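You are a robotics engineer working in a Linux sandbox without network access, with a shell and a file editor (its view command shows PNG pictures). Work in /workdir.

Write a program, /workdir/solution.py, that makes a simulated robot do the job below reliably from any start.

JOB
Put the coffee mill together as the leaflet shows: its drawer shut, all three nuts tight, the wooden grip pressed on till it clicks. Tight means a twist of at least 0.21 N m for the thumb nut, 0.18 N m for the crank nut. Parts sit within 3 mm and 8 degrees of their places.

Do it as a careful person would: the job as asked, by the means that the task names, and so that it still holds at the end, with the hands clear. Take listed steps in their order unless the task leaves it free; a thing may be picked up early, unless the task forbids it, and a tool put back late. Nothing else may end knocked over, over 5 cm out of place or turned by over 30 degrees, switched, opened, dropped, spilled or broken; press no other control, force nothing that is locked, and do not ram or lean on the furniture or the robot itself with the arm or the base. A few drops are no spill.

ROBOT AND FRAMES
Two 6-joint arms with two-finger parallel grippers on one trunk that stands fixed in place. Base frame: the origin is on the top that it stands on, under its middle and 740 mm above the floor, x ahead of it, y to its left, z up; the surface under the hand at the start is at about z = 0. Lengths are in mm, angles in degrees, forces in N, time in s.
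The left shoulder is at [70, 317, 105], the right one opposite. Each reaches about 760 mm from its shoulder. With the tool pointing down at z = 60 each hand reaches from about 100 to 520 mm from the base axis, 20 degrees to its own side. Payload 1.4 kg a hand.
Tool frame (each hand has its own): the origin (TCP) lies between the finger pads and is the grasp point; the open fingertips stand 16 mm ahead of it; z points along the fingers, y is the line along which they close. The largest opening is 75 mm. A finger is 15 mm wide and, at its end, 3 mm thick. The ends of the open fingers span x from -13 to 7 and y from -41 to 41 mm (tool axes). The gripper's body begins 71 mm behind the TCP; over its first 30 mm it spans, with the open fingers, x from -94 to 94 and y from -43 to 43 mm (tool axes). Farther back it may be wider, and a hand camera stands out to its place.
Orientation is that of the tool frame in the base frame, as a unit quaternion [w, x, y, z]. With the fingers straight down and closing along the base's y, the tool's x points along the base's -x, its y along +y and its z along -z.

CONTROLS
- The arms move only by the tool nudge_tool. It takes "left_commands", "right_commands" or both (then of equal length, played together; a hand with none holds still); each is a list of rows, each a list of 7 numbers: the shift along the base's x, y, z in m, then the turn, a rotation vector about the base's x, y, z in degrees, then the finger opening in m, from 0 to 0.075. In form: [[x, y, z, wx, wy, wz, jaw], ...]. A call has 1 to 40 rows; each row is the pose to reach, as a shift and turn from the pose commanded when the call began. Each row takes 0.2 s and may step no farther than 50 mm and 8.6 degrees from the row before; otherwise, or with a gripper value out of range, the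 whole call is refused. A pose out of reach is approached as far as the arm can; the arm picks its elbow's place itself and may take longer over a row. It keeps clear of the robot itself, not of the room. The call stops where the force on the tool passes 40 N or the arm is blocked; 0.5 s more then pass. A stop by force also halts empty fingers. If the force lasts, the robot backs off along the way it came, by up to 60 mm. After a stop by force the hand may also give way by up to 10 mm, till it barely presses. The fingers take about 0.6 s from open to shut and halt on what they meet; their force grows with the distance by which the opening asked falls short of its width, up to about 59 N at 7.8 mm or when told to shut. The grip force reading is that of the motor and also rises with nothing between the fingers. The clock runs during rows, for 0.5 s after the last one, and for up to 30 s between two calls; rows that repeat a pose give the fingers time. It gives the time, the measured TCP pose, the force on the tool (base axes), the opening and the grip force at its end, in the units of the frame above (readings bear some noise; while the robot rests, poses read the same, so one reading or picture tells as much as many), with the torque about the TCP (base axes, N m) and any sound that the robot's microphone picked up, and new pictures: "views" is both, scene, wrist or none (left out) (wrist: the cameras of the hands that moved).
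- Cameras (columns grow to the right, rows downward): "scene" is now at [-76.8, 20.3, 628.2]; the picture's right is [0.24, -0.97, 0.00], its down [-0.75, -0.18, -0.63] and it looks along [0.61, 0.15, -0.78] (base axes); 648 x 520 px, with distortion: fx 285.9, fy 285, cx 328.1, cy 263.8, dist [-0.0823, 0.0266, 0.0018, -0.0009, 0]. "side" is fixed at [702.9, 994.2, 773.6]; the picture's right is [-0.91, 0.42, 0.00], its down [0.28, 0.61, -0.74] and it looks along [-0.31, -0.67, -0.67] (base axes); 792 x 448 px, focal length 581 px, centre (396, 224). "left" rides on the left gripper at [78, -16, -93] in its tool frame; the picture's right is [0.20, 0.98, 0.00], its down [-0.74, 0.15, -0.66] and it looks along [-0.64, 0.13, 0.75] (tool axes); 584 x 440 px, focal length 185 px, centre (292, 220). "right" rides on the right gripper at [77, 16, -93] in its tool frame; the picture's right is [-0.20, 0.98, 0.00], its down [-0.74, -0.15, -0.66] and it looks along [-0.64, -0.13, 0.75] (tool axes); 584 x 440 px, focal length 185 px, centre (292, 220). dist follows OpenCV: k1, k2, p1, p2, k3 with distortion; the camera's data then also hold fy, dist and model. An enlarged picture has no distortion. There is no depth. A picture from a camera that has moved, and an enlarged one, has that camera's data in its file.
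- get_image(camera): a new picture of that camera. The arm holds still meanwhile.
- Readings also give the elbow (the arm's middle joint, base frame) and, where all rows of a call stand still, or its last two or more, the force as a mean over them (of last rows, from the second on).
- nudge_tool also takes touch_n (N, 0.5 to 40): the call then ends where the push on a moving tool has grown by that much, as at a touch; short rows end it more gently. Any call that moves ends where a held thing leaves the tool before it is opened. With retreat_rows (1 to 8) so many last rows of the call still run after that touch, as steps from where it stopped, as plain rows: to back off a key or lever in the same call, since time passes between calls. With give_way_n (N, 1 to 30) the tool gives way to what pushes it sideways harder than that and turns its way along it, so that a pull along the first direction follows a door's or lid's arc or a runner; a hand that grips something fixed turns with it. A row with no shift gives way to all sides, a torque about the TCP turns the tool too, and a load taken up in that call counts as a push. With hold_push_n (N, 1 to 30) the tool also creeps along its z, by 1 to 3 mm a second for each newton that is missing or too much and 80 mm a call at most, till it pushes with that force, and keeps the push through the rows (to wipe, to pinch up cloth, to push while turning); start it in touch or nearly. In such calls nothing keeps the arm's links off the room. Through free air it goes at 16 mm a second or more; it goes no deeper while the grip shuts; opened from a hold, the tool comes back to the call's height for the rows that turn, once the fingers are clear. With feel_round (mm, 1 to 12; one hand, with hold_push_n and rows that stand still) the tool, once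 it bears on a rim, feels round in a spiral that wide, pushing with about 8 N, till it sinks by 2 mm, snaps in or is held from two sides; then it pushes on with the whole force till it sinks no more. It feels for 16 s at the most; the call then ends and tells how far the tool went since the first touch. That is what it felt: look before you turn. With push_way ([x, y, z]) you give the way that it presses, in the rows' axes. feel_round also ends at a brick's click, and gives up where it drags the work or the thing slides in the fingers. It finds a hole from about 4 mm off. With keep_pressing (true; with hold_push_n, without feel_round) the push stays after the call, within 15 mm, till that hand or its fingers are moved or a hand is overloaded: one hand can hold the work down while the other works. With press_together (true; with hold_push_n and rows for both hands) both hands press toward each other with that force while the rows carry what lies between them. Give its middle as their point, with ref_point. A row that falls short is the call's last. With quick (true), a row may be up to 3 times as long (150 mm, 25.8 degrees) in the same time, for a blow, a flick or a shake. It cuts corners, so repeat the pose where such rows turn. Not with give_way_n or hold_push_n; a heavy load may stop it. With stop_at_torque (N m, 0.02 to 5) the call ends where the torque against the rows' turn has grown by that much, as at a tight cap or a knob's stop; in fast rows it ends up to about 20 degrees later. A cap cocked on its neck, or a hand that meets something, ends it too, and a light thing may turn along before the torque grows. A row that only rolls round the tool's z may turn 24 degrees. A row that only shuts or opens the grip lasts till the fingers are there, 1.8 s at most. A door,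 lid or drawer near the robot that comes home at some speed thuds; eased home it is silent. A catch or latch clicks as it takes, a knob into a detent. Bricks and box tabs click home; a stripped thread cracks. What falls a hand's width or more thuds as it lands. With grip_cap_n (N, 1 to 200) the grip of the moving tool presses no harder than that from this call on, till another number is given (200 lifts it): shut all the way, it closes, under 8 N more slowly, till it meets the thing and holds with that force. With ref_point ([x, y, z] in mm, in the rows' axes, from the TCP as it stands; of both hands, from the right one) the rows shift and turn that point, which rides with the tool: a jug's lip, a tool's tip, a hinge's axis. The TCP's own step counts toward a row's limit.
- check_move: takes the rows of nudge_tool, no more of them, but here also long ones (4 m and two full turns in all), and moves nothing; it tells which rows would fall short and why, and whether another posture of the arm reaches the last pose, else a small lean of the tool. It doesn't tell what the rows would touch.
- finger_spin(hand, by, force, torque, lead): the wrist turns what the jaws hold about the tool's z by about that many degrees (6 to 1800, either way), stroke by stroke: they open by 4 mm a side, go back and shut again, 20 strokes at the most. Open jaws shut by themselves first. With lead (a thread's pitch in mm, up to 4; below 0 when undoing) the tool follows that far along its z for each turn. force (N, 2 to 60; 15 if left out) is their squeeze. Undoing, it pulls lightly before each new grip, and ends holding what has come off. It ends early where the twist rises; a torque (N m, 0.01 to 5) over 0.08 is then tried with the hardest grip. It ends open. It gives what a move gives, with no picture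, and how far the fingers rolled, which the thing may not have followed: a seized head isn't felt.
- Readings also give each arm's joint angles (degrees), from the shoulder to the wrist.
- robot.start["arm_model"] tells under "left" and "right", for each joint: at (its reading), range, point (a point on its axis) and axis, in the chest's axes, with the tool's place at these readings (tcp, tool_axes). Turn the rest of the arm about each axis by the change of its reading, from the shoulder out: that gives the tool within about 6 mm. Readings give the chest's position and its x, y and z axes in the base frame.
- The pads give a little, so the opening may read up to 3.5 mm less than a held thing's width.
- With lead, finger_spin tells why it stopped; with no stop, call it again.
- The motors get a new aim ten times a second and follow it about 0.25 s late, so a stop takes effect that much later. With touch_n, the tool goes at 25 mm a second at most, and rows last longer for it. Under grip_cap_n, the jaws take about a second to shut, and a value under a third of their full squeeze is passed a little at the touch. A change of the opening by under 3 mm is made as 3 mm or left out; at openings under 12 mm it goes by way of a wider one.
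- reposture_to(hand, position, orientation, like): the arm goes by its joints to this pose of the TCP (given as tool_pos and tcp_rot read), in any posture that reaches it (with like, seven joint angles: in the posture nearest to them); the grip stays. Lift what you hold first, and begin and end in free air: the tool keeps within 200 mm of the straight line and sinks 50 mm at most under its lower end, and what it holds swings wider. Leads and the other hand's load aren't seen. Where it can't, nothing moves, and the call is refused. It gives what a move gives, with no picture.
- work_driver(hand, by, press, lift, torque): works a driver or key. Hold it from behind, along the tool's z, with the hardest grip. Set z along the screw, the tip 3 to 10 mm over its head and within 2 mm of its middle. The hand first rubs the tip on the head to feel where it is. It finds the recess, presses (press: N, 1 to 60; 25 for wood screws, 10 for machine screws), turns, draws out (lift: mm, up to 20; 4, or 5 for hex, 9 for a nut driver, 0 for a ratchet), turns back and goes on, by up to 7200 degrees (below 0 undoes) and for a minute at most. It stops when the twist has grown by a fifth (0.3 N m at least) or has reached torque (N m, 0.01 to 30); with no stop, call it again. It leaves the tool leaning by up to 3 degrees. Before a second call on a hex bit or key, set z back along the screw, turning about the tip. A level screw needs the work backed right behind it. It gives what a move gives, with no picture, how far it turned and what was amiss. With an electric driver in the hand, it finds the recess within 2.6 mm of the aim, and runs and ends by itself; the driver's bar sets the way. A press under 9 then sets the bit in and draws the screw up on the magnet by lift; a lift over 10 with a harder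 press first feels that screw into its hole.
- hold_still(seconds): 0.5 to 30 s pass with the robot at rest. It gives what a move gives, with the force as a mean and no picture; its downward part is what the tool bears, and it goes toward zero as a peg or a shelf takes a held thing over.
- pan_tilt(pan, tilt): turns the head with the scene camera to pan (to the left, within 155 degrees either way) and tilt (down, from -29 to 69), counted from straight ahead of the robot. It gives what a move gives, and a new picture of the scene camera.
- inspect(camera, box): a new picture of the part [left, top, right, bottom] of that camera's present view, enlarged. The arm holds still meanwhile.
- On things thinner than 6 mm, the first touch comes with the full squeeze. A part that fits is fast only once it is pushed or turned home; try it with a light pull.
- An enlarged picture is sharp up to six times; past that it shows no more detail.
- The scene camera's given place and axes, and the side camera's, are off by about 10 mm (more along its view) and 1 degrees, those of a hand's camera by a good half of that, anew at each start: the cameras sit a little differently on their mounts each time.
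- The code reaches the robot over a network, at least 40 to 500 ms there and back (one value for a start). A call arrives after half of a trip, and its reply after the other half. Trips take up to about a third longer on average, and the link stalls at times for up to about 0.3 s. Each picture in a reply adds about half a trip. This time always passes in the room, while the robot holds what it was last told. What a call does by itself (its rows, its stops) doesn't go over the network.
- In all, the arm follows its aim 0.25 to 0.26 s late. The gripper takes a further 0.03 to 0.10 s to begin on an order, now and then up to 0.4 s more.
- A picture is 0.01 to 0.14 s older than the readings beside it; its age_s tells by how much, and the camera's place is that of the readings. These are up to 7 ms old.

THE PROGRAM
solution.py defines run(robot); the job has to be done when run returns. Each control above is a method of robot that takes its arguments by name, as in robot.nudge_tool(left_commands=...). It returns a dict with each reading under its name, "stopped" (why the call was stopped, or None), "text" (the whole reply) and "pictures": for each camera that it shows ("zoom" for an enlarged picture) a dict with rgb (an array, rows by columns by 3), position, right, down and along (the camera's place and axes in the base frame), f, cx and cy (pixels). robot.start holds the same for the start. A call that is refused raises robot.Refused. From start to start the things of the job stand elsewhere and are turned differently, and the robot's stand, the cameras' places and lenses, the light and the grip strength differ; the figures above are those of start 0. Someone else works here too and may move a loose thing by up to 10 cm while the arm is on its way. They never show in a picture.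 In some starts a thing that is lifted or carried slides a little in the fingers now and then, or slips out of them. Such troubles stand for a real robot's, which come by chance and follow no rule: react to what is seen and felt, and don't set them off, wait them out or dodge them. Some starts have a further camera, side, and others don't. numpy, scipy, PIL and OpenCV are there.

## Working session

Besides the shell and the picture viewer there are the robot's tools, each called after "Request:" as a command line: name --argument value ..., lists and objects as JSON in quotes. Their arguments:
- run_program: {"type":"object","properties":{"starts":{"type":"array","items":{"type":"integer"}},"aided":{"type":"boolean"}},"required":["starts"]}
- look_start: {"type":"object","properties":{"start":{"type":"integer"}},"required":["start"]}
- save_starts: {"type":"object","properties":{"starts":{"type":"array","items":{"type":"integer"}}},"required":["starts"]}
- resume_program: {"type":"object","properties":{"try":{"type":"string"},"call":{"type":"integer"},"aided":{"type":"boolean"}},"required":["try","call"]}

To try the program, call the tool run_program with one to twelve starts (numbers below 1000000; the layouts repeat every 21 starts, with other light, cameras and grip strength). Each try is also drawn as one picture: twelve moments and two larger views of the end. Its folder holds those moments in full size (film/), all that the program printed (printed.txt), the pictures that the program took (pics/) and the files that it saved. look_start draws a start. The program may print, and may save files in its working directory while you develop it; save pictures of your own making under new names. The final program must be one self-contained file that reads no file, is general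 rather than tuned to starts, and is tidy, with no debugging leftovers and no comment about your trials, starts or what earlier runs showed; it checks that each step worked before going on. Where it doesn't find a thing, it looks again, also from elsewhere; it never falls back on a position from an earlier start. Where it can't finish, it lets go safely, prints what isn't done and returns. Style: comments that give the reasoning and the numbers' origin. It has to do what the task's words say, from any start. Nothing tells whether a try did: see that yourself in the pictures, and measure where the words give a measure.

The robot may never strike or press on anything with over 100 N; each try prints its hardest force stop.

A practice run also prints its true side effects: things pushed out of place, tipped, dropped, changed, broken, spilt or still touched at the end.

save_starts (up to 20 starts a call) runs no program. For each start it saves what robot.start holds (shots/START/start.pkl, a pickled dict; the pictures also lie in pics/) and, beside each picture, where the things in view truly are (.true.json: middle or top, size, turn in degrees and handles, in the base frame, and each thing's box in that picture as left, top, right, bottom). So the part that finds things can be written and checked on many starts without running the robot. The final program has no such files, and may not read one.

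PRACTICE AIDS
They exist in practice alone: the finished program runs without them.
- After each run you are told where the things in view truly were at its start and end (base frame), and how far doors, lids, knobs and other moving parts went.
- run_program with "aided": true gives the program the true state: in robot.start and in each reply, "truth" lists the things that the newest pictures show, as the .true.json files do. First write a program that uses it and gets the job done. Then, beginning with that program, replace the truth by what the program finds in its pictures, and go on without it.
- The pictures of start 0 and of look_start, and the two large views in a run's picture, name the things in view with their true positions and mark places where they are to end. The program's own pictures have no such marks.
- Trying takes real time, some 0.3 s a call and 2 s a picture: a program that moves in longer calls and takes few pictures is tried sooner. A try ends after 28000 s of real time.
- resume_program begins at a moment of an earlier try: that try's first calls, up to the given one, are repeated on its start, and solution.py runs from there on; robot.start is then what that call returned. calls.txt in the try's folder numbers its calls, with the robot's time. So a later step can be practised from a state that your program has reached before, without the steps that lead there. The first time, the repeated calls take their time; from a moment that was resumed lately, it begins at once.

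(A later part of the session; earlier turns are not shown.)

```bash
cd /workdir && sed -n 1190,1200p solution.py; echo ...; sed -n 1380,1475p solution.py; echo ...; sed -n 1628,1660p solution.py; echo ...; sed -n 2438,2500p solution.py; echo ...; sed -n 2800,2837p solution.py; echo ...; sed -n 3540,3600p solution.py
```

```text
        """The clearance of each ball."""
        links, hand = balls[:FINGERS.start], balls[FINGERS.start:]
        gaps = balls[:, 2] - balls[:, 3]
        # With the wrist over its own column, the controller no longer knows which way to swing.
        own = min(gaps_to(self.column, hand).min() - 3, self.leeway(q, balls) + 4, least_gap(hand[-40:], links[:4]),
                  ((links[[9, 11], :2] - ARM_FOOT[self.side][:2]) @ along(q[0])[:2]).min() - 50)
        # The controller itself keeps the arm off the robot, so a third of the margin does there.
        gaps[0] = min(gaps[0], 3 * own, gaps_to(self.limits, balls[4:]).min(initial=999), *(swept(q, p) / 4 for p in self.barred))
        if self.other_arm is not None:
            # It wants up to 45 mm between the arms, and the usual margin of 18 then leaves 55.
            gaps[0] = min(gaps[0], 0.4 * (least_gap(thinned(balls), self.other_arm) - 10))
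...
        return forward(self.side, q)

    def rows(self, aims, jaws):
        return {self.side + "_commands": [[float(v) for v in (*(A[:3, 3] - self.aim[:3, 3]) / 1000, *rotvec(A @ inv(self.aim)), np.clip(jaw, 0, 75) / 1000)]
                                          for A, jaw in zip(aims, jaws)]}

    def may_reach(self, T, jaw):
        """The straight way there may well be barred while the pose isn't; but not just before it."""
        text = self.rig.robot.check_move(**self.rows([self.command_for(T)], [jaw]))["text"]
        short = re.search(r"would meet[^;]*; short by ([\d.]+)", text)
        return "no clear posture" not in text and not (short and float(short[1]) < 15)

    def play(self, aims, jaws=None, pressing=False, **options):
        """Send commanded poses as rows, with an opening for each. Only a stop on torque is no trouble."""
        jaws = np.broadcast_to(self.jaw if jaws is None else jaws, len(aims))
        for first in range(0, len(aims), 40):
            part = slice(first, first + 40)
            try:
                reply = self.rig.take(self.rig.robot.nudge_tool(**self.rows(aims[part], jaws[part]), **options))
            except self.rig.robot.Refused as refusal:
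                raise Trouble(f"a move was refused: {refusal}") from refusal
            self.aim, self.jaw = aims[part][-1], float(jaws[part][-1])
            distance, angle = apart(self.aim, self.read)
            if reply["stopped"] or distance > 70 or "out of reach" in reply["text"] and (angle > 20 or not pressing and distance > 15):
                self.aim = self.read
                if "stop_at_torque" in options and re.search("torque|twist", reply["stopped"] or ""):
                    break
                raise Trouble(reply["stopped"] or ("the arm would meet the robot" if "would meet" in reply["text"] else "the arm couldn't follow"))
        return reply

    def glide(self, aims, pace=1.0, jaw=None, rest=0):
        """Run through commanded poses, easing in and out. At pace 1 a row is 40 mm or 7.5 degrees."""
        aims = [self.aim] + list(aims)
        marks = np.cumsum([0] + [max(d / 40, a / 7.5, 1e-6) for d, a in map(apart, aims, aims[1:])]) / pace
        rows = []
        for start, end in itertools.pairwise(np.linspace(0, marks[-1], math.ceil(marks[-1] / 33) + 1)):
            count = math.ceil(end - start + min(2.0, 1.5 * (end - start)))
            speeds = np.minimum(1, np.minimum(np.arange(count) + 1, count - np.arange(count)) / 3)
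            for mark in start + (end - start) * np.cumsum(speeds) / speeds.sum():
                k = min(max(np.searchsorted(marks, mark), 1), len(aims) - 1)
                rows.append(between(aims[k - 1], aims[k], (mark - marks[k - 1]) / (marks[k] - marks[k - 1])))
        # Fingers that have just let go may still straddle something, so they narrow only 200 mm on, or at the end.
        rows, jaw = rows + rows[-1:] * rest, self.jaw if jaw is None else jaw
        jaws = [max(jaw, self.jaw) if k < min(6, len(rows) - 1) else jaw for k in range(len(rows))]
        if self.buckled or self.q[2] < FOREARM_BEND + 18:
            # From a straight arm the controller may bend the elbow either way, which shows after some 10 mm.
            count = next((k for k, q in enumerate(solve_arm(self.side, T) for T in rows) if q is not None and q[2] > FOREARM_BEND + 22), None)
            if count and not self.buckled:
                self.play(rows[:count], jaws[:count])
            if count is not None:
                rows, jaws = rows[count:], jaws[count:]
                self.unbuckle(rows[0])
        return self.play(rows, jaws)

    def unbuckle(self, aim):
        """Bend the elbow back by the joints, on the way to a pose that the wrong bend can't reach."""
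        if self.buckled:
            *xyz, w = Rotation.from_matrix(aim[:3, :3]).as_quat()
            try:
                self.rig.take(self.rig.robot.reposture_to(hand=self.side, position=aim[:3, 3].tolist(), orientation=[float(v) for v in (w, *xyz)],
                                                          like=reading_from_joints(self.side, solve_arm(self.side, aim))))
                self.aim = aim
            except self.rig.robot.Refused as refusal:
                raise Trouble(f"the elbow can't be bent back: {refusal}") from refusal

    def line(self, *poses, speed=100, rest=0):
        """Straight lines through true poses, at up to `speed` mm/s."""
        return self.glide([self.command_for(T) for T in poses], speed / 200, rest=rest)

    def follow(self, path, pace=1.0, jaw=None, rest=0):
        """Along a path of true joint angles. Where the controller won't go on, the arm backs up the way it came."""
        dense = [a + (b - a) * share for a, b in itertools.pairwise(path)
                 for share in np.linspace(0, 1, math.ceil(np.abs(b - a).max() / 4) + 2)[1:]]
        aims = [forward(self.side, self.rig.bearings.reading_for(self.side, q)) for q in dense]
        try:
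            return self.glide(aims, pace, jaw, rest)
        except Trouble as trouble:
            if "meet the robot" in str(trouble):
                k = int(np.argmin([swept(q, self.true_q) for q in dense]))
                self.barred = self.barred[-3:] + dense[k + 1:k + 2]
                if k:
                    self.glide(aims[max(k - 8, 0):k][::-1], pace)
            raise

    def trim(self, share=1.0):
        """Rows are relative, so a load's droop is made good by counting from where the hand is."""
        self.aim = between(self.aim, self.read, share)

    def grip(self, jaw, **options):
        return self.play([self.aim] * 2, jaw, **options)


class Rig:
    def __init__(self, robot):
        self.robot = robot
        self.arms = {side: Arm(side, self) for side in SIDES}
...
        hand = hand_balls(gap, self.bearings.mount(side)[:3, 3])[::-3]
        return np.vstack([links, np.c_[apply(T, hand[:, :3]), hand[:, 3] + 5]])

    def room(self, arm, skip=(), extra=()):
        other = arm.other
        blocks = [thing.blocks() for thing in self.things if thing not in skip and thing is not arm.held]
        room = Room(arm.side, self.bearings, blocks + list(extra), self.arm_balls(other.side, other.true_q, other.gap), self.surroundings())
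        room.barred = arm.barred
        return room

    def travel(self, arm, T, jaw=None, pace=1.0):
        """Go to a pose by a path that keeps clear of everything."""
        load = None
        if arm.held:
            load = balls_of(arm.held.kind)
            load[:, :3] = apply(arm.hold, load[:, :3])
        goal = solve_arm(arm.side, T)
        path = None if goal is None else self.room(arm).path(arm.true_q, goal, arm.gap if jaw is None else max(arm.gap, jaw), load)
        if path is None:
            raise Trouble("there is no free path")
        arm.follow(path, pace, jaw, rest=1)

    def others_than(self, *things, near=None):
        """The meshes that may hide something near a point."""
        return [(other.kind.mesh, other.T) for other in self.things
                if other not in things and norm((other.middle - near)[:2]) < 140 + other.kind.radius]

    def look(self, name, points=None, around=0.0):
        return self.blank_arms(super().look(name, points, around))

    def look_at(self, thing, name, around):
        return self.look(name, apply(thing.T, thing.kind.mesh.points), max(around, thing.kind.margin))

...
        joints = []
        for T in poses:
            q = solve_arm(side, T)
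            if q is None or (q < JOINT_LOW + 1).any() or (q > JOINT_HIGH - 1).any():
                return None
            joints.append(q)
        cost = grasp.cost + sum(cost for name, P, cost in self.shunned if name == side and any(
            norm(P[:3, 3] - T[:3, 3]) < 25 and apart(P, T)[1] < 10 for T in poses))
        if cost == math.inf:
            return None
        room, swept, clear = self.rooms[side], [], 12.0
        for q in joints:
            swept.append(room.balls(q, grasp.opening if gap is None else gap, None if swept else load))
            gaps = room.gaps(q, swept[-1])
            # The fingers have to come close; only the rest of the arm earns by its clearance.
            clear = min(clear, gaps[:FINGERS.start].min(), gaps[FINGERS.stop:].min())
            if clear < margin or gaps[FINGERS].min() < -0.5:
                return None
        crowding, leeway = [room.crowding(balls) for balls in swept], min(map(room.leeway, joints, swept))
        swept, joints = np.vstack(swept), np.array(joints)
        blockers, rest = self.in_the_way(swept)
        spare = min((joints - JOINT_LOW).min(), (JOINT_HIGH - joints).min(), 20)
        cost += 0.15 * max(crowding) + 1.5 * max(10 - leeway, 0) + 20 * len(blockers)
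        score = min(clear, rest) + 0.4 * spare - 0.03 * np.abs(joints[0, 4:]).sum() - cost
        return Way(side, grasp, goal, score, swept, blockers, poses[0], itertools.compress(poses, crowding), leeway)

    def picks(self, kind, T, side, grasp):
        """The ways to take a thing at T with this arm and grasp, best first."""
        if norm(T[:2, 3] - ARM_FOOT[side][:2]) > 860:
            return []
        ways = []
        for turn in likes(kind, T):
            tool = T @ turn @ grasp.tool
            poses = [tool, backed_off(tool, 40)] + [shifted(tool, 40 * Z)] * (kind is SPINDLE)
            ways.append(self.rate(side, grasp, T @ turn, poses))
        return ranked(ways)

    def holds(self, kind, T, grasps):
        """The best way for each arm and each of these grasps."""
        return ranked(way for side in SIDES for grasp in grasps for way in self.picks(kind, T, side, grasp)[:1])


def reach_to(point):
    """How far a point lies from the nearer shoulder."""
    return min(norm(point - foot) for foot in ARM_FOOT.values())


def moving_grasps(thing):
    """The grasps with which a thing can be put elsewhere."""
    return righting_grasps(thing.kind, thing.kind.stance(thing.T)) if thing.toppled else GRASPS[thing.kind] + SHIFTS.get(thing.kind, [])


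def hooks_on(thing):
    """The holes by which a thing can be drawn along as it lies: their middles in the base frame, and their radii."""
    if not thing.toppled:
        return [(apply(thing.T, hole), radius) for hole, radius in HOOKS.get(thing.kind, ())]
    if thing.kind is HOPPER and on_its_side(thing.T):
        return [(apply(thing.T, (0, 0, 10)) + 28.9 * Z, 4.8)]       # the groove behind its foot
    return [(thing.T[:3, 3], 4.8)] if thing.kind in (COVER, CONE) and not on_its_side(thing.T) else []


def longest_arc(ways):
    """The longest unbroken run among ways that go once round, 10 degrees apart; 120 degrees are enough."""
...
# --------------------------------------------------------------------------------------

class Hands(Planner):
    def __init__(self, robot):
        super().__init__(robot)
        self.under_way = None

    def begin(self, way):
        """Give the way's arm, with the other one out of its way."""
        arm, self.under_way = self.arms[way.side], way
        self.park(arm.other, avoid=way.balls)
        for T in way.tight:
            if not arm.may_reach(T, way.grasp.opening):
                self.shunned.append((way.side, T, math.inf))
                raise Barred("the arm would meet the robot")
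        return arm

    def vet(self, way):
        """Find out whether a way is barred before anything is picked up for it."""
        if way.tight:
            self.begin(way)

    def settle(self, arm, T, within=0.45, tries=6):
        """The joints stick and stop some 0.5 mm off, at random; nudge them till the TCP is at T."""
        for _ in range(tries):
            if norm((T[:3, 3] - arm.T[:3, 3]) * (1, 1, 0.5)) < within:
                return
            arm.trim(0.7)
            arm.play([arm.command_for(T)] * 2)

    def sink(self, arm, T, speed=25):
        """Lower the hand to T. Gives whether it got there: the joints' friction alone leaves it
        up to 1.2 mm short, and beyond that the arm bears on something with 3 N for each mm."""
        arm.line(T, speed=speed, rest=1)
        if 1.0 < arm.T[2, 3] - T[2, 3] < 2.0:
            arm.line(shifted(T, -1.5 * Z), speed=speed, rest=1)
        return arm.T[2, 3] - T[2, 3] < 1.0

...
                self.things.remove(arm.held)
                arm.held = None
                self.robot.hold_still(seconds=5)        # round parts roll on for some seconds
        if any(thing.seat is not None for thing in self.things):
            self.find_case("scene")

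    def insist(self, step, *arguments):
        """Try a step up to ten times; a move that the controller turned down counts a third.
        A way that went wrong is liked less after that."""
        troubles = bars = 0
        for arm in self.arms.values():
            arm.barred = []
        while True:
            self.under_way = None
            try:
                if troubles:
                    self.recover()
                if step != self.survey:
                    self.check_things()
                while True:
                    try:
                        return step(*arguments)
                    except Barred:
                        bars += 1
                        if bars > 100:
                            raise
            except Exception as trouble:        # a fit or a plan may also fail numerically, and work from the next picture
                print(f"Trouble: {trouble}")
                turned_down = "meet the robot" in str(trouble) and not isinstance(trouble, Barred)
                troubles += 1 / 3 if turned_down else 1
                if troubles >= 10:
                    raise
                if self.under_way:
                    self.shunned.append((self.under_way.side, self.under_way.tool, math.inf if self.under_way.tight and turned_down else 6))

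    def steps(self):
        def mill(span, cranks=(0,)):
            return lambda C: self.suits_mill(C, span, cranks)

        def both(C):
            return self.suits_drawer(C) and mill(70)(C)

        # A slide isn't exact, so it aims at something to spare. The leaflet has the crank over the right-hand thumb nut.
        other_cranks = (0, 90, 180, 270)
        return [("find the parts", self.survey),
                ("make way for the drawer", self.place_case, (both, self.suits_drawer)),
                ("put the drawer in", self.insert_drawer),
                ("shut the drawer", self.shut_drawer),
                ("bring the case within reach", self.place_case, (mill(70), mill(50)), (mill(70, other_cranks), mill(50, other_cranks))),
                *((f"put the {kind.name} on", self.fit, kind) for kind in (BURR, SPINDLE, WASHER, CONE, SLEEVE, HOPPER)),
                ("tighten the first thumb nut", self.fasten_thumb_nut, -STUD_OUT),
                ("tighten the second thumb nut", self.fasten_thumb_nut, STUD_OUT),
                *((f"put the {kind.name} on", self.fit, kind) for kind in (COVER, GRIND_RING, LOCK_RING)),
                ("put the crank arm on", self.fit_crank),
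                ("tighten the crank nut", self.fasten_crank_nut),
                ("press the wooden grip on", self.fit_grip),
                ("see that the drawer is still shut", self.check_drawer)]

    def stand_clear(self):
        """Put down whatever is held, and draw both hands back."""
        for arm in self.arms.values():
```

```bash
cd /workdir && sed -n 100,175p runs/059_start293/calls.txt | tr '\n' ';'; echo; sed -n 405,450p runs/059_start267/calls.txt | tr '\n' ';'; echo; grep -n "def take_drawer\|def put_drawer\|def drawer_in\|def insert_drawer\|come_in(" solution.py; ls -la runs/059_start293 runs/059_start267; ls
```

```text
100 133.7 s nudge_tool;101 135.2 s nudge_tool;102 136.2 s nudge_tool;103 137.1 s nudge_tool;104 137.4 s inspect;105 137.7 s inspect;106 138.2 s inspect;107 140.4 s nudge_tool;108 140.6 s inspect;109 142.9 s nudge_tool;110 144.4 s nudge_tool;111 145.3 s nudge_tool;112 146.2 s nudge_tool;113 146.4 s inspect;114 146.7 s inspect;115 147.2 s inspect;116 149.3 s nudge_tool;117 149.5 s inspect;118 152.0 s nudge_tool;119 153.5 s nudge_tool;120 154.4 s nudge_tool;121 155.3 s nudge_tool;122 155.4 s inspect;123 155.8 s inspect;124 156.3 s inspect;125 158.4 s nudge_tool;126 158.6 s inspect;127 161.1 s nudge_tool;128 162.6 s nudge_tool;129 163.5 s nudge_tool;130 164.5 s nudge_tool;131 164.6 s inspect;132 165.0 s inspect;133 165.4 s inspect;134 167.6 s nudge_tool;135 167.8 s inspect;136 170.1 s nudge_tool;137 171.6 s nudge_tool;138 172.5 s nudge_tool;139 173.4 s nudge_tool;140 173.6 s inspect;141 174.0 s inspect;142 174.5 s inspect;143 176.7 s nudge_tool;144 176.8 s inspect;145 179.3 s nudge_tool;146 180.8 s nudge_tool;147 181.7 s nudge_tool;148 182.6 s nudge_tool;149 182.8 s inspect;150 183.1 s inspect;151 183.6 s inspect;152 185.8 s nudge_tool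;153 186.0 s inspect;154 188.5 s nudge_tool;155 190.0 s nudge_tool;156 190.9 s nudge_tool;157 191.8 s nudge_tool;158 191.9 s inspect;159 192.3 s inspect;160 192.8 s inspect;161 194.9 s nudge_tool;162 195.2 s inspect;163 197.7 s nudge_tool;164 199.2 s nudge_tool;165 200.1 s nudge_tool;166 201.0 s nudge_tool;167 205.0 s nudge_tool;168 205.9 s nudge_tool;169 206.8 s nudge_tool;
405 631.1 s nudge_tool;406 633.5 s nudge_tool;407 635.0 s nudge_tool;408 637.7 s nudge_tool;409 640.1 s nudge_tool;410 641.6 s nudge_tool;411 644.3 s nudge_tool;412 647.2 s nudge_tool;413 648.6 s nudge_tool;414 650.0 s nudge_tool;415 652.1 s nudge_tool;416 653.6 s nudge_tool;417 654.7 s nudge_tool;418 656.3 s nudge_tool;419 658.4 s nudge_tool;420 660.1 s nudge_tool;421 660.2 s inspect;422 660.6 s inspect;423 660.9 s inspect;424 668.6 s nudge_tool;425 668.7 s check_move;426 668.9 s check_move;427 673.7 s nudge_tool;428 673.9 s inspect;429 675.6 s nudge_tool;430 677.0 s nudge_tool;431 677.9 s nudge_tool;432 678.8 s nudge_tool;433 678.9 s inspect;434 679.3 s inspect;435 679.6 s inspect;436 684.1 s nudge_tool;437 685.0 s nudge_tool;438 685.1 s inspect;439 685.5 s inspect;440 685.8 s inspect;441 686.3 s inspect;442 690.9 s nudge_tool;443 691.7 s nudge_tool;444 691.9 s inspect;445 692.2 s inspect;446 692.6 s inspect;447 697.1 s nudge_tool;448 698.0 s nudge_tool;449 698.1 s inspect;450 698.5 s inspect;
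2838:    def come_in(self, arm, T, via):
2882:        self.come_in(arm, T, backed_off(T, 20))
3045:        self.come_in(arm, T, shifted(T, 15 * Z))
3278:        self.come_in(arm, shifted(T, moved), shifted(T, moved) @ pose((0, 0, -25)))
3366:            self.come_in(arm, T, shifted(T, 12 * Z))
3439:    def insert_drawer(self):
3509:        self.come_in(arm, T, backed_off(T, 18))
runs/059_start267:
total 1404
drwxr-xr-x   2 agent agent    4096 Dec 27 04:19 .
drwxr-xr-x 215 agent agent   12288 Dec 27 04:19 ..
-rw-r--r--   1 agent agent   10578 Jan  1  1970 calls.txt
-rw-r--r--   1 agent agent 1200896 Jan  1  1970 film.png
-rw-r--r--   1 agent agent     918 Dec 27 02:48 printed.txt
-rw-r--r--   1 agent agent  197502 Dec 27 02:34 solution.py

runs/059_start293:
total 1356
drwxr-xr-x   2 agent agent    4096 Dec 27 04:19 .
drwxr-xr-x 215 agent agent   12288 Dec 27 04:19 ..
-rw-r--r--   1 agent agent    3453 Jan  1  1970 calls.txt
-rw-r--r--   1 agent agent 1161489 Jan  1  1970 film.png
-rw-r--r--   1 agent agent     849 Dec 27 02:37 printed.txt
-rw-r--r--   1 agent agent  197502 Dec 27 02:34 solution.py
__pycache__
dev.py
final_058.py
final_059.py
layouts.json
lg
mk
mkfinal.py
mont.py
pics
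py
runs
shapefit.py
shots
simall
solution.py
src
src_038
src_039
src_044
src_045
src_047
src_055
src_056
src_057
src_058
start0
sv.py
tmp
```

```bash
cd /workdir && sed -n 3405,3540p solution.py; echo ...; sed -n 3598,3640p solution.py; n=$(grep -n "def park" solution.py | head -1 | cut -d: -f1); sed -n "${n},$((n+32))p" solution.py;  n=$(grep -n "def way_out" solution.py | head -1 | cut -d: -f1); sed -n "${n},$((n+28))p" solution.py; cat mk mkfinal.py | head -70; cat dev.py | head -80
```

```text
            square = self.crank - wrap(self.crank - 1, 90)
            cranks = [crank] if crank is not None else [square] * (abs(square - self.crank) < 10) + [self.crank]
            return next(filter(None, (self.crank_nut_ways(self.bearings.case(), crank) for crank in cranks)), [])

        self.sight_crank("scene")
        if not any(arm.held for arm in self.arms.values()):
            self.turn_crank_till(find_ways, CRANK_NUT)
        self.fasten(CRANK_NUT, find_ways)

    def fit_grip(self):
        """The soft wrist can't press it on, so the jaws squeeze it down against the crank's underside."""
        self.sight_crank("scene")
        if not self.seated(GRIP):
            if not any(arm.held for arm in self.arms.values()):
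                self.turn_crank_till(lambda crank: self.grip_ways(self.bearings.case(), crank), GRIP)
            arm = self.arms[self.put_on(GRIP, lambda: self.grip_ways(self.bearings.case(), self.crank)).side]
            self.rise(arm, 30)
        way = best(self.crank_grasp_ways(self.bearings.case(), self.crank, SQUEEZES, None))
        if way is None:
            raise Trouble("no hand can press the grip on")
        self.begin(way)
        arm = self.reach_crank(way)
        try:
            clicked = re.search("click|snap", arm.play([arm.aim] * 5, 0)["text"])
            height = arm.gap
        finally:
            self.leave_crank(arm, 75)
        if abs(height - CRANK.height + 1) < 3:
            self.things.remove(self.the(GRIP))
            raise Trouble("the crank's pin is bare")
        if not clicked and abs(height - way.grasp.width + 1) > 1.5:
            raise Trouble("the grip doesn't click home")
        self.the(GRIP).seat = seat_of(GRIP, self.crank)

    def insert_drawer(self):
        """Its back end is set on the plinth's ledge, which is level with the opening's floor, and pushed in."""
        if self.seated(DRAWER):
            return
        way = self.fetch(DRAWER, lambda: self.drawer_ways(self.bearings.case()))
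        arm = self.arms[way.side]

        def tool(aside, out, up):
            return self.bearings.case() @ DRAWER_SEAT @ pose((aside, -out, up)) @ inv(arm.hold)

        self.travel(arm, tool(0, 104, 30))
        arm.trim()
        self.check_hold(arm)
        if not self.find_case(arm.side):
            self.find_case("scene")
        # It may hang a little askew in the fingers, so the ledge is felt for.
        arm.line(tool(0, 104, 6), speed=40)
        self.sink(arm, tool(0, 104, -2))
        ledge = arm.held.T[2, 3] - DRAWER_SEAT[2, 3]
        # The opening leaves 2.8 mm on either side, and 4.6 above.
        for aside, up in ((0, 2), (2.5, 2), (-2.5, 2), (0, 4.5), (0, -0.5), (5, 2), (-5, 2)):
            up += ledge
            arm.line(tool(aside, 104, up + 2), tool(aside, 104, up), speed=40, rest=1)
            self.settle(arm, tool(aside, 104, up), 0.9, 2)
            for out in (90, 82, way.extra):
                T = tool(aside, out, up if out > 80 else max(up / 2, 0))
                arm.line(T, speed=35, rest=1)
                if abs((T - arm.T)[:3, 3] @ self.bearings.case()[:3, 1]) > 4.5:
                    break
            else:
                self.check_grip(arm)
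                # More than half out, it tips over the plinth's edge till its back end meets the opening's top.
                self.let_go(arm, turned(DRAWER_SEAT @ pose((0, -way.extra, 0)), 4.5 * (way.extra > 50) * X, vec(0, -79.7, 14)))
                arm.line(backed_off(arm.aimed, 35), speed=70, rest=1)
                arm.trim()
                return
            arm.line(tool(aside, 104, up + 1), speed=40)
        self.rise(arm, 30)
        raise Trouble("the drawer doesn't go in")

    def sight_drawer(self, *names):
        """Measure how far it stands out, with the first of these cameras that sees both it and the case."""
        drawer = self.the(DRAWER)
        for name in filter(self.find_case, names):
            for out in (4, 18):
                fit = self.sight_seated(drawer, name, (2, out, 1.2), (2, 0.3, 1.5))
                if fit:
                    drawer.seat = inv(self.bearings.case()) @ fit.T
                    return True
        return False

    @property
    def drawer_out(self):
        return (DRAWER_SEAT - self.the(DRAWER).seat)[1, 3]

    def shut_drawer(self):
        drawer = self.the(DRAWER)
        way = best(self.shutting_ways(self.bearings.case(), self.drawer_out))
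        if way is None:
            raise Trouble("no hand can shut the drawer")
        for _ in range(4):
            if way.blockers:
                self.clear(way)
                way.blockers = Judge(self).in_the_way(way.balls)[0]
        arm, grasp = self.begin(way), way.grasp
        # Shut fingers come down 5 mm before the knob.
        at_knob = pose((0, 0 if grasp.width else -5, 0)) @ grasp.tool
        self.travel(arm, backed_off(drawer.T @ at_knob, 35), grasp.opening)
        self.sight_drawer(arm.side, "scene")
        T, out = pose(apply(drawer.T, at_knob[:3, 3]), (self.bearings.case() @ at_knob)[:3, :3]), self.drawer_out
        self.come_in(arm, T, backed_off(T, 18))
        # It is lifted level first. 3 mm past its place takes up the joints' friction and doesn't yet move the case.
        level, near, home = (self.bearings.case() @ DRAWER_SEAT @ pose((0, -left, 1)) @ grasp.tool for left in (out, min(out, 6), -3))
        try:
            # A hard grip would wedge it in its opening, and push the case away.
            if grasp.width:
                self.close_on(arm, grasp, "drawer's knob", grip_cap_n=14)
            arm.line(level, near, speed=40)
            arm.line(home, speed=15, rest=2)
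            drawer.seat = DRAWER_SEAT
        finally:
            arm.grip(grasp.opening, grip_cap_n=200)
            arm.line(backed_off(shifted(arm.T, -3 * self.bearings.case()[:3, 1]), 35), speed=60, rest=1)
        # Unseen, it counts as shut only if it was nearly so before this push.
        if self.drawer_out > 1.8 if self.sight_drawer(arm.side, "scene") else out > 5:
            raise Trouble("the drawer isn't home")

    def check_drawer(self):
        self.park()
        if self.sight_drawer("scene") and self.drawer_out > 2.2:
            self.shut_drawer()

    def recover(self):
        """After a trouble: take fresh readings, give up for lost what has left the fingers, and see whether the case was nudged."""
        for arm in self.arms.values():
            arm.trim()
            arm.play([arm.aim])
            if arm.buckled:
                inward = unit((ARM_FOOT[arm.side] - arm.T[:3, 3]) * (1, 1, 0))
                arm.line(shifted(arm.aimed, 30 * inward + 40 * Z), rest=1)
            if arm.held and arm.gap < arm.grasp.width - 4.5:
                self.things.remove(arm.held)
...
    def stand_clear(self):
        """Put down whatever is held, and draw both hands back."""
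        for arm in self.arms.values():
            try:
                self.recover()
                if arm.held:
                    self.put_away(arm)
                self.park(arm)
            except Exception as trouble:
                print(f"The {arm.side} hand couldn't be cleared: {trouble}")


def run(robot):
    mill = Mill(robot)
    steps = mill.steps()
    try:
        while steps:
            mill.insist(*steps[0][1:])
            print("Done:", steps.pop(0)[0])
    except Exception:
        print("Not done:", "; ".join(step[0] for step in steps))
    mill.stand_clear()
def parked(side, azimuth):
    """Drawn back and up, over everything but the leaflet."""
    return pose(ARM_FOOT[side] * (1, 1, 0) + 190 * along(azimuth) + 270 * Z, tool_rot(azimuth, 45))


class Survey(Bench):
    def __init__(self, robot):
        super().__init__(robot)
        self.table = None           # the table's outline, as far as it has been seen
        self.refuted = []           # faint finds that a closer look didn't bear out
        self.spindle_drawn = False  # till it has been drawn out, the spindle is found by its block

    def missing(self):
        kinds = list(WANTED)
        for thing in self.things:
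            if thing.kind in kinds and not thing.unsure:
                kinds.remove(thing.kind)
        return kinds

    def surroundings(self):
        """The wall behind the leaflet, and a ceiling over whatever hasn't been found yet."""
        blocks = []
        missing = [kind for kind in self.missing() if kind is not LEAFLET]
        if missing:
            tallest = max(SPINDLE_IN_BLOCK + SPINDLE_LENGTH if kind is BLOCK else apply(kind.stances[0], kind.mesh.points)[:, 2].max() for kind in missing)
            blocks.append(placed_blocks([slab(-2000, 2000, -2000, 2000, 0, tallest)], np.eye(4)))
        if LEAFLET not in self.missing():
            T = self.the(LEAFLET).T
            edge = max(((self.table - T[:2, 3]) @ T[:2, 1]).max(), LEAFLET.blocks[0, 1] * 2)
            walls = [T @ pose((0, edge, 0))]
            # The leaflet may stand 7 degrees askew, so the table's far edge is heeded too. That is traced to within 20 mm.
            for corner, side in zip(self.table, np.roll(self.table, -1, 0) - self.table):
                if norm(side) > 100 and abs(wrap(heading(side) + 180 - yaw_of(T))) < 25:
    def way_out(self, q, gap, load, margin):
        """Short steps from q, to ever more clearance, till the margin holds."""
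        way, clear = [q], self.at_joints(q, gap, load)
        while clear < margin + 2 and len(way) < 16:
            T = forward(self.side, way[-1])
            inward = unit((ARM_FOOT[self.side] - T[:3, 3]) * (1, 1, 0))
            directions = [unit(d) for d in (Z, -T[:3, 2], Z + inward, inward, Z - inward, Z + T[:3, 1], Z - T[:3, 1], inward - Z / 4)]
            # Fingers that straddle something gain nothing till they are past it.
            for count in range(1, 7):
                gaps = [self.at(shifted(T, 8 * count * d), gap, load) for d in directions]
                if max(gaps, default=-99) > clear + 0.3:
                    break
                directions = [d for d, kept in zip(directions, gaps) if kept > clear - 0.7]
            else:
                break
            way += [solve_arm(self.side, shifted(T, 8 * (k + 1) * directions[np.argmax(gaps)])) for k in range(count)]
            clear = max(gaps)
        return way


# --------------------------------------------------------------------------------------
# The robot. Callers give and get true poses; the calibration turns them into readings.
# --------------------------------------------------------------------------------------

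class Trouble(Exception):
    """A step didn't work as planned."""


class Barred(Trouble):
#!/bin/bash
cd /workdir; cat src/[a-w]_*.py src/x_dev.py "$@" > solution.py; python3 -m py_compile solution.py
import glob, re
HEAD = '''"""Puts the coffee mill together as its leaflet shows.

The parts are found by their colours and then by fitting models of them to the edges in enlarged
pictures. The same fits calibrate the cameras and the bend of the soft arms as the work goes on.
A planner chooses the arm and the grasp for each part, and first slides the case or moves loose
parts where that is needed. Each part is felt into its place and checked there by sight; the nuts
are turned to a torque, and the wooden grip is squeezed on till it clicks. After any trouble the
program looks again and takes the step anew.

Sizes of the parts and of the robot are measured from pictures or taken from its description;
margins and tolerances follow from the play of the joints and the errors of the cameras.
"""
'''
s = ''.join(open(f).read() for f in sorted(glob.glob('/workdir/src/[a-w]_*.py')))
s = re.sub(r'    def (note|stroked|troubled)\(self[^\n]*\n        pass\n\n', '', s)
s = re.sub(r' +self\.(note|stroked|troubled)\([^\n]*\n', '', s)
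s = s.replace('import time\n', '').replace('except Barred as bar:', 'except Barred:')
open('/workdir/solution.py', 'w').write(HEAD + s)
import sys,pickle,glob,json,os
def load(*names):
    g={}
    for n in names:
        exec(compile(open(f'/workdir/src/{n}.py').read(),n,'exec'),g)
    return g
import numpy as np, cv2
np.set_printoptions(precision=2,suppress=True,linewidth=200)
def draw(g,view,items,scale=1,img=None,gain=1.0,count=900):
    im=cv2.resize(np.clip(view.rgb*gain,0,255).astype(np.uint8),None,fx=scale,fy=scale,interpolation=cv2.INTER_CUBIC) if img is None else img
    cols=[(0,255,0),(255,0,255),(0,255,255),(255,255,0),(255,128,0)]
    for k,(m,T) in enumerate(items):
        e,s=g['outline'](view,m,T,[x for j,x in enumerate(items) if j!=k],count)
        if not len(e): continue
        P,_=g['edge_points'](m,e,s); at=(view.project(g['apply'](T,P))+0.5)*scale-0.5
        at=np.round(at).astype(int); ok=(at[:,0]>=0)&(at[:,1]>=0)&(at[:,0]<im.shape[1])&(at[:,1]<im.shape[0]); at=at[ok]
        im[at[:,1],at[:,0]]=cols[k%5]
        if scale>1: im[np.minimum(at[:,1]+1,im.shape[0]-1),at[:,0]]=cols[k%5]
    return im
def grid(ims,cols,out='/workdir/tmp/a.png'):
    h=max(i.shape[0] for i in ims); w=max(i.shape[1] for i in ims); rows=(len(ims)+cols-1)//cols
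    W=np.zeros((rows*h,cols*w,3),np.uint8)
    for k,i in enumerate(ims): W[k//cols*h:k//cols*h+i.shape[0],k%cols*w:k%cols*w+i.shape[1]]=i
    cv2.imwrite(out,W[...,::-1])
def things(t):
    out={}
    for x in t: out[x['name']+('2' if x['name'] in out else '')]=x
    return out
CORE=('a_geom','b_mesh','c_parts','d_vision','e_bearings','f_room','g_rig')
def loadview(g,f):
    d=pickle.load(open(f,'rb')); d['rgb']=cv2.imdecode(d['png'],1)[...,::-1]
    v=g['View'](d,d['camera']); v.name=d['name']; v.given=d['given']; v.d=d
    if v.name!='scene':
        b=g['Bearings'](d['mounts']); b.x=d['x']; v.hiders=[g['finger_mesh'](d['gap'][v.name]).at(g['inv'](b.mount(v.name)))]
    return v
```

```bash
cd /workdir && cat src/x_dev.py | head -150; ls src; n=$(grep -n "def park(" solution.py | head -1 | cut -d: -f1); sed -n "${n},$((n+26))p" solution.py; for f in forget sight_loose check_things fetch; do n=$(grep -n "def $f(" solution.py | head -1 | cut -d: -f1); sed -n "${n},$((n+34))p" solution.py; echo ....; done
```

```text
# ---- development only ----
import pickle, os, traceback
np.set_printoptions(precision=1,suppress=True,linewidth=220)
_LOG=open('log.txt','a')
_CALLS=open('replies.txt','a')
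def log(*a):
    print(*a,file=_LOG,flush=True)
def truth_things(t):
    t=t['things'] if isinstance(t,dict) else t
    out={}
    for x in t: out[x['name']+('2' if x['name'] in out else '')]=x
    return out
TRUTH={}; _T0=time.time()
class Spy:
    def __init__(s,robot):
        s._r=robot; s.start=robot.start; s.Refused=robot.Refused; s.n=0; s.calls=0; s.clock=0; s.truth=robot.start.get('truth'); s.last=robot.start
        if s.truth: TRUTH.update(truth_things(s.truth))
    def __getattr__(s,name):
        f=getattr(s._r,name)
        def call(**k):
            r=f(**k); s.calls+=1; s.clock=r.get('clock',s.clock)
            if 'left_tool_pos' in r: s.last=r
            if r.get('truth'): s.truth=r['truth']; TRUTH.update(truth_things(s.truth))
            extra=[l for l in r['text'].split('\n') if not l.startswith(('left_','right_','chest','clock','head pan','truth'))] if name not in('inspect','get_image') else []
            side='left' if 'left_commands' in k else 'right' if 'right_commands' in k else None
            print('#%d %.1f [%.0f] %s'%(s.calls,s.clock,time.time()-_T0,name),[len(v) if isinstance(v,list) else v for v in k.values()],[l[:400] for l in extra],
                  side and name!='check_move' and (side,r[side+'_tool_pos'],r[side+'_force'],r[side+'_finger_gap'],r[side+'_grasp_force'],r[side+'_joint angles']),file=_CALLS,flush=True)
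            if r.get('stopped') or name!='check_move' and any(w in r['text'] for w in ('sound','heard','click','thud','crack','reach')): log('   !! #%d %.0fs %s'%(s.calls,s.clock,name),r.get('stopped'),[e[:200] for e in extra])
            return r
        return call
_look=Rig.look
def _look2(self,name,points=None,around=0.0):
    v=_look(self,name,points,around); s=self.robot; v.n=s.n
    d=dict(f=v.f,cx=v.centre[0]+.5,cy=v.centre[1]+.5,camera=v.camera,name=name,given=v.given,x=self.bearings.x.copy(),P=self.bearings.P.astype(np.float32),mounts=self.bearings.mounts,truth=s.truth,call=s.calls,
           q={k:a.q for k,a in self.arms.items()},gap={k:a.gap for k,a in self.arms.items()},T={k:a.T for k,a in self.arms.items()},
           things=[(t.kind.name,t.T) for t in getattr(self,'things',[])],
           png=cv2.imencode('.jpg',v.rgb[...,::-1],[cv2.IMWRITE_JPEG_QUALITY,97])[1])
    pickle.dump(d,open('v%03d.pkl'%s.n,'wb')); s.n+=1
    return v
Rig.look=_look2
NAMES={'mill case':(CASE,(0,8)),'grounds drawer':(DRAWER,(0,-33.5)),'outer burr':(BURR,(0,0)),'steel spindle':(SPINDLE,(0,0)),'thrust washer':(WASHER,(0,0)),'cone burr':(CONE,(0,0)),'spindle sleeve':(SLEEVE,(0,0)),'red hopper':(HOPPER,(0,0)),'hopper cover':(COVER,(0,0)),'notched grind ring':(GRIND_RING,(0,0)),'lock ring':(LOCK_RING,(0,0)),'crank arm':(CRANK,(-34.5,0)),'thumb nut':(THUMB_NUT,(0,0)),'thumb nut2':(THUMB_NUT,(0,0)),'crank nut':(CRANK_NUT,(0,0)),'wooden crank grip':(GRIP,(0,0))}
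def true_pose(n,t=None):
    t=t or TRUTH[n]; k,off=NAMES[n]
    return flat(*t['centre'][:2],t['yaw'],t['foot_top_z'][0])@pose((*off,0))
def truth_of(b,thing):
    """the true pose of a thing in the true case's frame, from the newest picture"""
    c=[(norm(vec(*x['centre'])-thing.middle),x) for x in b.robot.truth or [] if x['name'] in NAMES and NAMES[x['name']][0] is thing.kind]
    if not c or 'mill case' not in TRUTH: return ''
    x=min(c,key=lambda c:c[0])[1]; T=inv(true_pose('mill case'))@true_pose(x['name'],x)
    return 'TRUE %s yaw %.0f tilt %s'%(T[:3,3],yaw_of(T),x['tilt'])
def _d(x):
    if isinstance(x,Thing): return x.kind.name
    if isinstance(x,Kind): return x.name
    if isinstance(x,Arm): return x.side
    if isinstance(x,Way): return 'way(%s lean %.0f w%.0f score %.0f extra %s blk %s)'%(x.side,math.degrees(math.acos(np.clip(-x.grasp.tool[2,2],-1,1))),x.grasp.width,x.score,x.extra if np.isscalar(x.extra) else '',[t.kind.name for t in x.blockers])
    if isinstance(x,Fit): return 'fit(%.2f n%d s%.1f %s)'%(x.cover,x.count,x.strain,x.step)
    if isinstance(x,np.ndarray) and x.size==3: return str(x)
    if isinstance(x,tuple): return ' '.join(map(_d,x)).strip()
    if isinstance(x,(str,bool,type(None))): return str(x)
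    if isinstance(x,(int,float)): return '%.1f'%x
    return ''
def _at(b): return '#%d %.0fs'%(b.robot.calls,b.robot.clock)
def _after(cls,name):
    f=getattr(cls,name)
    def w(self,*a,**k):
        r=f(self,*a,**k); t=next((x for x in a if isinstance(x,Thing)),None) or next((x.held for x in a if isinstance(x,Arm)),None)
        log('      %s v%d #%d'%(name,self.robot.n-1,self.robot.calls),_d(a),'=>',_d(r),truth_of(self,t) if t and name in('sight_seated','sight_tilt') else ''); return r
    setattr(cls,name,w)
def _before(cls,name):
    f=getattr(cls,name)
    def w(self,*a,**k):
        log('  >',name,_at(self),'cpu %.0f'%time.process_time(),_d(a)); return f(self,*a,**k)
    setattr(cls,name,w)
for _n in ('sight_case','sight_fingers','sight_loose','sight_seated','sight_held','sight_tilt','sight_spindle'): _after(Bench,_n)
for _n in ('take_thing','put_down','rake','slide_case','clear','put_away','find_all','confirm','forget','reach_crank','screw','swing_crank','feel_in'): _before(Mill,_n)
_adopt=Survey.adopt
def _adopt2(self,t):
    _adopt(self,t); log('      FOUND',t.kind.name,t.middle,'%.0f'%yaw_of(t.T),'v%d'%(self.robot.n-1))
Survey.adopt=_adopt2
_sink=Hands.sink
def _sink2(self,arm,T,*a,**k):
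    C=inv(self.bearings.case()); H=arm.hold if arm.held else np.eye(4); p0=(C@arm.T@H)[:3,3]; r=_sink(self,arm,T,*a,**k)
    log('        sink #%d'%self.robot.calls,r,p0,'->',(C@arm.T@H)[:3,3],'short %.1f'%(arm.T[2,3]-T[2,3]),'F',self.robot.last[arm.side+'_force']); return r
Hands.sink=_sink2
def _stroked(self,nut,arm,helper,tight,angle):
    k=self.k=getattr(self,'k',0)+1 if nut.turned>130 else 0
    if self.robot.truth and (tight or k%6==2): self.robot.get_image(camera='scene')
    log('        stroke',k,_at(self),'twist %.2f gap %.1f turned %.2f %s %.0f'%(self.robot.last[arm.side+'_torque'][2],arm.gap,nut.turned/360,'TIGHT' if tight else '',angle),'lag',(arm.aimed-arm.T)[:3,3],'%.1f'%rotvec(arm.aim@inv(arm.read))[2],'z %.1f'%nut.seat[2,3],helper and (helper.aimed-helper.T)[:3,3] if helper else '',truth_of(self,nut) if tight or k%6==2 else '')
Mill.stroked=_stroked
def _troubled(self,t):
    log('  TROUBLE',_at(self),t,[f.name for f in traceback.extract_tb(t.__traceback__)][1:])
    if not isinstance(t,Trouble): log('CRASH',traceback.format_exc())
Mill.troubled=_troubled
def _shared():
    g=globals(); out={n:v for n,v in g.items() if isinstance(v,(Kind,type)) and n[0]!='_'}
    for k,gs in GRASPS.items(): out.update({'%s/%d'%(k.name,i):x for i,x in enumerate(gs+SHIFTS.get(k,[]))})
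    return out
def dump(b,tag):
    b.take(b.robot.hold_still(seconds=0.5)); ids={id(v):n for n,v in _shared().items()}; ids[id(b.robot)]='robot'
    class P(pickle.Pickler):
        def persistent_id(s,o): return ids.get(id(o))
    lenses=b.lenses; b.lenses={n:{k:(v if k!='rgb' else np.broadcast_to(np.uint8(0),v.shape[:2]+(0,))) for k,v in l.items()} for n,l in lenses.items()}
    P(open('state_%s.pkl'%tag,'wb')).dump((b,TRUTH,b.robot.calls,b.robot.n)); b.lenses=lenses
def load_state(f,robot):
    sh=_shared(); sh['robot']=robot
    class U(pickle.Unpickler):
        def persistent_load(s,n): return sh[n]
    b,t,robot.calls,robot.n=U(open(f,'rb')).load(); TRUTH.update(t)
    b.__dict__.setdefault('refuted',[]); b.__dict__.setdefault('spindle_drawn',False)
    for x in b.arms.values(): x.__dict__.setdefault('barred',[])
    for x in b.things: x.__dict__.setdefault('faint',False); x.__dict__.setdefault('tumbled',False); x.__dict__.setdefault('unsure',False)
    return b
def report(b):
    if not b.robot.truth: return
    b.robot.get_image(camera='scene')
    for t in b.things:
        if t.seat is not None: log('END',t.kind.name,truth_of(b,t))
def drive(b,first=0,last=99):
    steps=b.steps()
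    try:
        for k,step in list(enumerate(steps))[first:last]:
            log('STEP',k,step[0],_at(b),'cpu %.0f'%time.process_time(),'real %.0f'%(time.time()-_T0)); b.insist(*step[1:]); dump(b,k+1); log('   state',k+1,'call',b.robot.calls)
        log('ALL DONE',_at(b))
    except Trouble as e: log('FAILED',_at(b),e); print('FAILED',e)
    except Exception: log('CRASH',_at(b),traceback.format_exc()); print('CRASH'); return
    b.stand_clear(); report(b); import resource; log('FINISHED',_at(b),'rss',resource.getrusage(resource.RUSAGE_SELF).ru_maxrss//1024,'cpu %.0f'%time.process_time(),'real %.0f'%(time.time()-_T0))
def run(robot):
    drive(Mill(Spy(robot)))
a_geom.py
b_mesh.py
c_parts.py
d_vision.py
d_wcolour.py
e_bearings.py
f_room.py
g_rig.py
h_bench.py
i_survey.py
j_grasps.py
k_plan.py
l_hands.py
m_mill.py
x_basic.py
x_dev.py
    def park(self, *arms, avoid=None):
        """Out of the scene camera's way, and clear of the balls to avoid: straight ahead, or as near to that as may be."""
        for arm in arms or self.arms.values():
            room, outward = self.room(arm), np.sign(ARM_FOOT[arm.side][1])
            places = [parked(arm.side, outward * azimuth) for azimuth in (5, 18, 32, -10, 48, 65, 85, 105)]

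            def clearance(T):
                if avoid is None:
                    return min(room.at(T, 75), 35)
                return min(room.at(T, 75), 35, least_gap(self.arm_balls(arm.side, solve_arm(arm.side, T), 75), avoid) - 25)

            # While the other arm has a thing in hand, this one stays where it is if it may.
            here = [arm.T] if arm.other.held and arm.T[2, 3] > 240 and solve_arm(arm.side, arm.T) is not None else []
            T = max(here + places, key=clearance)
            if apart(T, arm.T)[0] > 15:
                self.travel(arm, T)

    @staticmethod
    def lay(thing, view, fit):
        """Take a thing's place from a fit. A camera's aim is good to 0.15 degrees on the head and
        0.6 on a hand, which tells the more the flatter it looks across the table."""
        thing.lying = on_the_table(view, thing.kind, fit.T, thing.lying)
        sight = thing.middle - view.camera[:3, 3]
        thing.doubt = 2 + math.radians(0.15 if view.name == "scene" else 0.6) * (sight @ sight) / abs(sight[2])

    def identify(self, colours, blob, kinds, toppled=False):
        """Which of these kinds shows on this blob, by its colours and then by its edges. Gives the thing or None."""
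    def forget(self, thing):
        """While the spindle is found by its block, the two are forgotten together."""
        pair = (BLOCK, SPINDLE) if thing.kind in (BLOCK, SPINDLE) and not self.spindle_drawn else ()
        self.things = [other for other in self.things if other is not thing and other.kind not in pair]

    def find_case(self, name):
        """Sight the case, which may have been nudged or even moved. From close by, little but its
        long edges may show; the hopper then tells how far it has gone along them."""
        hopper = [thing for thing in self.things if thing.kind is HOPPER and thing.seat is not None]
        for shift, turn, least, parts in ((0.3, 0.2, 0.45, ()), (4, 3, 0.5, hopper), (35, 10, 0.55, hopper)):
            before = self.bearings.P.copy()
            self.bearings.loosen_case(shift, turn)
            if self.sight_case(name, least, parts):
                return True
            self.bearings.P = before
        return False

    def check_things(self):
        """Someone else works here too: see that no bare table shows where a thing was, and find what has gone."""
        view = self.look("scene")
        bare = Colours(view, self.table_tints["scene"]).like("table")
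        for thing in [thing for thing in self.things if thing.loose or thing.kind in (CASE, BLOCK)]:
            points, paints, shown = patches(view, thing.kind.mesh, thing.T, self.others_than(thing, near=thing.middle), 80)
            at = view.project(apply(thing.T, points[shown & (paints != "mirror")]))
            at = at[view.sample(at, view.blind) == 0]
            if len(at) < 12 or view.sample(at, bare).mean() < (0.1 if thing.kind is CASE else 0.25 if thing.kind.radius > 25 else 0.5):
                continue
            if thing.kind is CASE:
                self.find_case("scene")
                continue
            seen = thing.loose and self.sight_loose(thing, "scene")
            if seen:
                self.lay(thing, *seen)
            else:
                self.forget(thing)
....
    def sight_loose(self, thing, name):
        """Fit a thing on the table about where it is thought to be. Gives the view and the fit, or None.
        Only a hand's camera gets near enough to tell a nut that is upside down."""
        kind, T, any_stance = thing.kind, thing.T, thing.tumbled and name != "scene"
        view = self.look_at(thing, name, self.spare(name, thing) + 2.5 * thing.doubt)
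        colours, others = self.colours(view, [thing], ()), self.others_than(thing, near=thing.middle)
        blurred = self.bearings.doubt(view, thing.placed, thing.middle)

        def fitted(guess, prior):
            # Far from the case, a hand may be up to 5 mm higher or lower than the calibration has it.
            fits = [locate(view, kind.mesh, guess, prior + rocking(kind, guess) + spread((0, 0, up), (up / 8, up / 8, 0)), apply(guess, kind.middle),
                           others, (0, -8, 8) if on_its_side(guess) else (0,), 4, restarts=6) for up in ((0.3,) if name == "scene" else (0.8, 4))]
            return fits[-1] if fits[-1].cover > fits[0].cover + 0.06 or fits[0].strain > 4 else fits[0]

        def guesses():
            yield T, blurred + spread((thing.doubt, thing.doubt, 0), (0.2, 0.2, 1.5 * thing.doubt))
            # Failing that, its colours show where to begin.
            for blob in colours.blobs()[:4] if thing.loose else ():
                if colours.area(kind.paint, blob) > 0.15 * kind.paint_area:
                    for stance in kind.stances if any_stance else [kind.stances[kind.stance(T)]]:
                        for _, guess in colours.guess(kind, stance, blob)[:2]:
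                            yield guess, blurred / 4 + spread((2, 2, 1), (0.2, 0.2, 6))

        found = []
        for guess, prior in guesses():
            fit = fitted(guess, prior)
            # Standing up, the spindle is too thin to show a colour.
            agreement = 1 if thing.in_block else colours.agreement(kind.mesh, fit.T)[0][0]
            if fit.cover > 0.4 and fit.strain < 6 and agreement > 0.3:
                found.append((fit.cover + agreement + 0.03 * (guess is T), guess, fit))
                if not any_stance:
                    break
        if not found:
            return None
        _, thing.lying, fit = max(found, key=lambda option: option[0])
....
    def check_things(self):
        """Someone else works here too: see that no bare table shows where a thing was, and find what has gone."""
        view = self.look("scene")
        bare = Colours(view, self.table_tints["scene"]).like("table")
        for thing in [thing for thing in self.things if thing.loose or thing.kind in (CASE, BLOCK)]:
            points, paints, shown = patches(view, thing.kind.mesh, thing.T, self.others_than(thing, near=thing.middle), 80)
            at = view.project(apply(thing.T, points[shown & (paints != "mirror")]))
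            at = at[view.sample(at, view.blind) == 0]
            if len(at) < 12 or view.sample(at, bare).mean() < (0.1 if thing.kind is CASE else 0.25 if thing.kind.radius > 25 else 0.5):
                continue
            if thing.kind is CASE:
                self.find_case("scene")
                continue
            seen = thing.loose and self.sight_loose(thing, "scene")
            if seen:
                self.lay(thing, *seen)
            else:
                self.forget(thing)
        if self.missing():
            self.search("scene", toppled=True)
        if self.missing() or self.glimpsed():
            self.park()
            self.find_all(toppled=True)

    def look_round(self, kind, *others):
        """Find one big thing, if need be with the head turned; others are taken along."""
        pan, tilt = self.robot.start["head pan, tilt"]
        self.search("scene", (kind, *others))
        for aside, up in ((20, 8), (-20, 8), (45, 0), (-45, 0), (0, 20)):
            if kind in self.missing():
                self.turn_head(pan + aside, tilt - up)
                self.search("scene", (kind,))
                self.turn_head(pan, tilt)
        if kind in self.missing():
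            raise Trouble(f"the {kind.name} isn't in sight")
....
    def fetch(self, kind, find_ways):
        """Get a part into a hand such that one of the ways to put it on is open. Gives that way."""
        for _ in range(14):
            ways = find_ways()
            if not ways:
                raise Trouble(f"no hand can put the {kind.name} on")
            arm = next((arm for arm in self.arms.values() if arm.held), None)
            if arm:
                way = best(way for way in ways if way.side == arm.side and way.grasp is arm.grasp and arm.held.kind is kind)
                if way:
                    self.begin(way)
                    return way
                self.put_away(arm)
            things = [thing for thing in self.things if thing.kind is kind and thing.seat is None]
            if ways[0].blockers and ways[0].blockers[0] not in things:
                self.clear(ways[0])
                continue
            # Putting it down and taking it anew is worth 12 points of a way's score.
            good = [way for way in ways if set(way.blockers) <= set(things) and (way.score > ways[0].score - 12 or kind is SPINDLE)]
            options = [(way.score + pick.score, thing, way, pick) for thing in things for judge in [Judge(self, [thing])]
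                       for way in good for pick in judge.picks(kind, thing.T, way.side, way.grasp)[:1]]
            if options:
                _, thing, way, pick = max(options, key=lambda option: option[0])
                if not pick.blockers and not (pick.cramped and thing.slides):
                    self.vet(way)
                    self.take_thing(thing, pick)
                    self.begin(way)
                    return way
                if thing.in_block:
                    self.clear(pick)
                    continue
            thing = min(things, key=lambda thing: norm(thing.middle - ARM_FOOT[ways[0].side]))
            if thing.in_block:
                raise Trouble("no hand reaches both the spindle and the case")
            self.shift(thing, [way for way in good if clears_table(kind.stances[0], way.grasp)][:6] or ways[:1])
....
```

Request:
save_starts --starts '[293]'

```text
shots/293: start.pkl, pics/000_scene.true.json, pics/000_right.true.json, pics/000_left.true.json, pics/000_side.true.json
```

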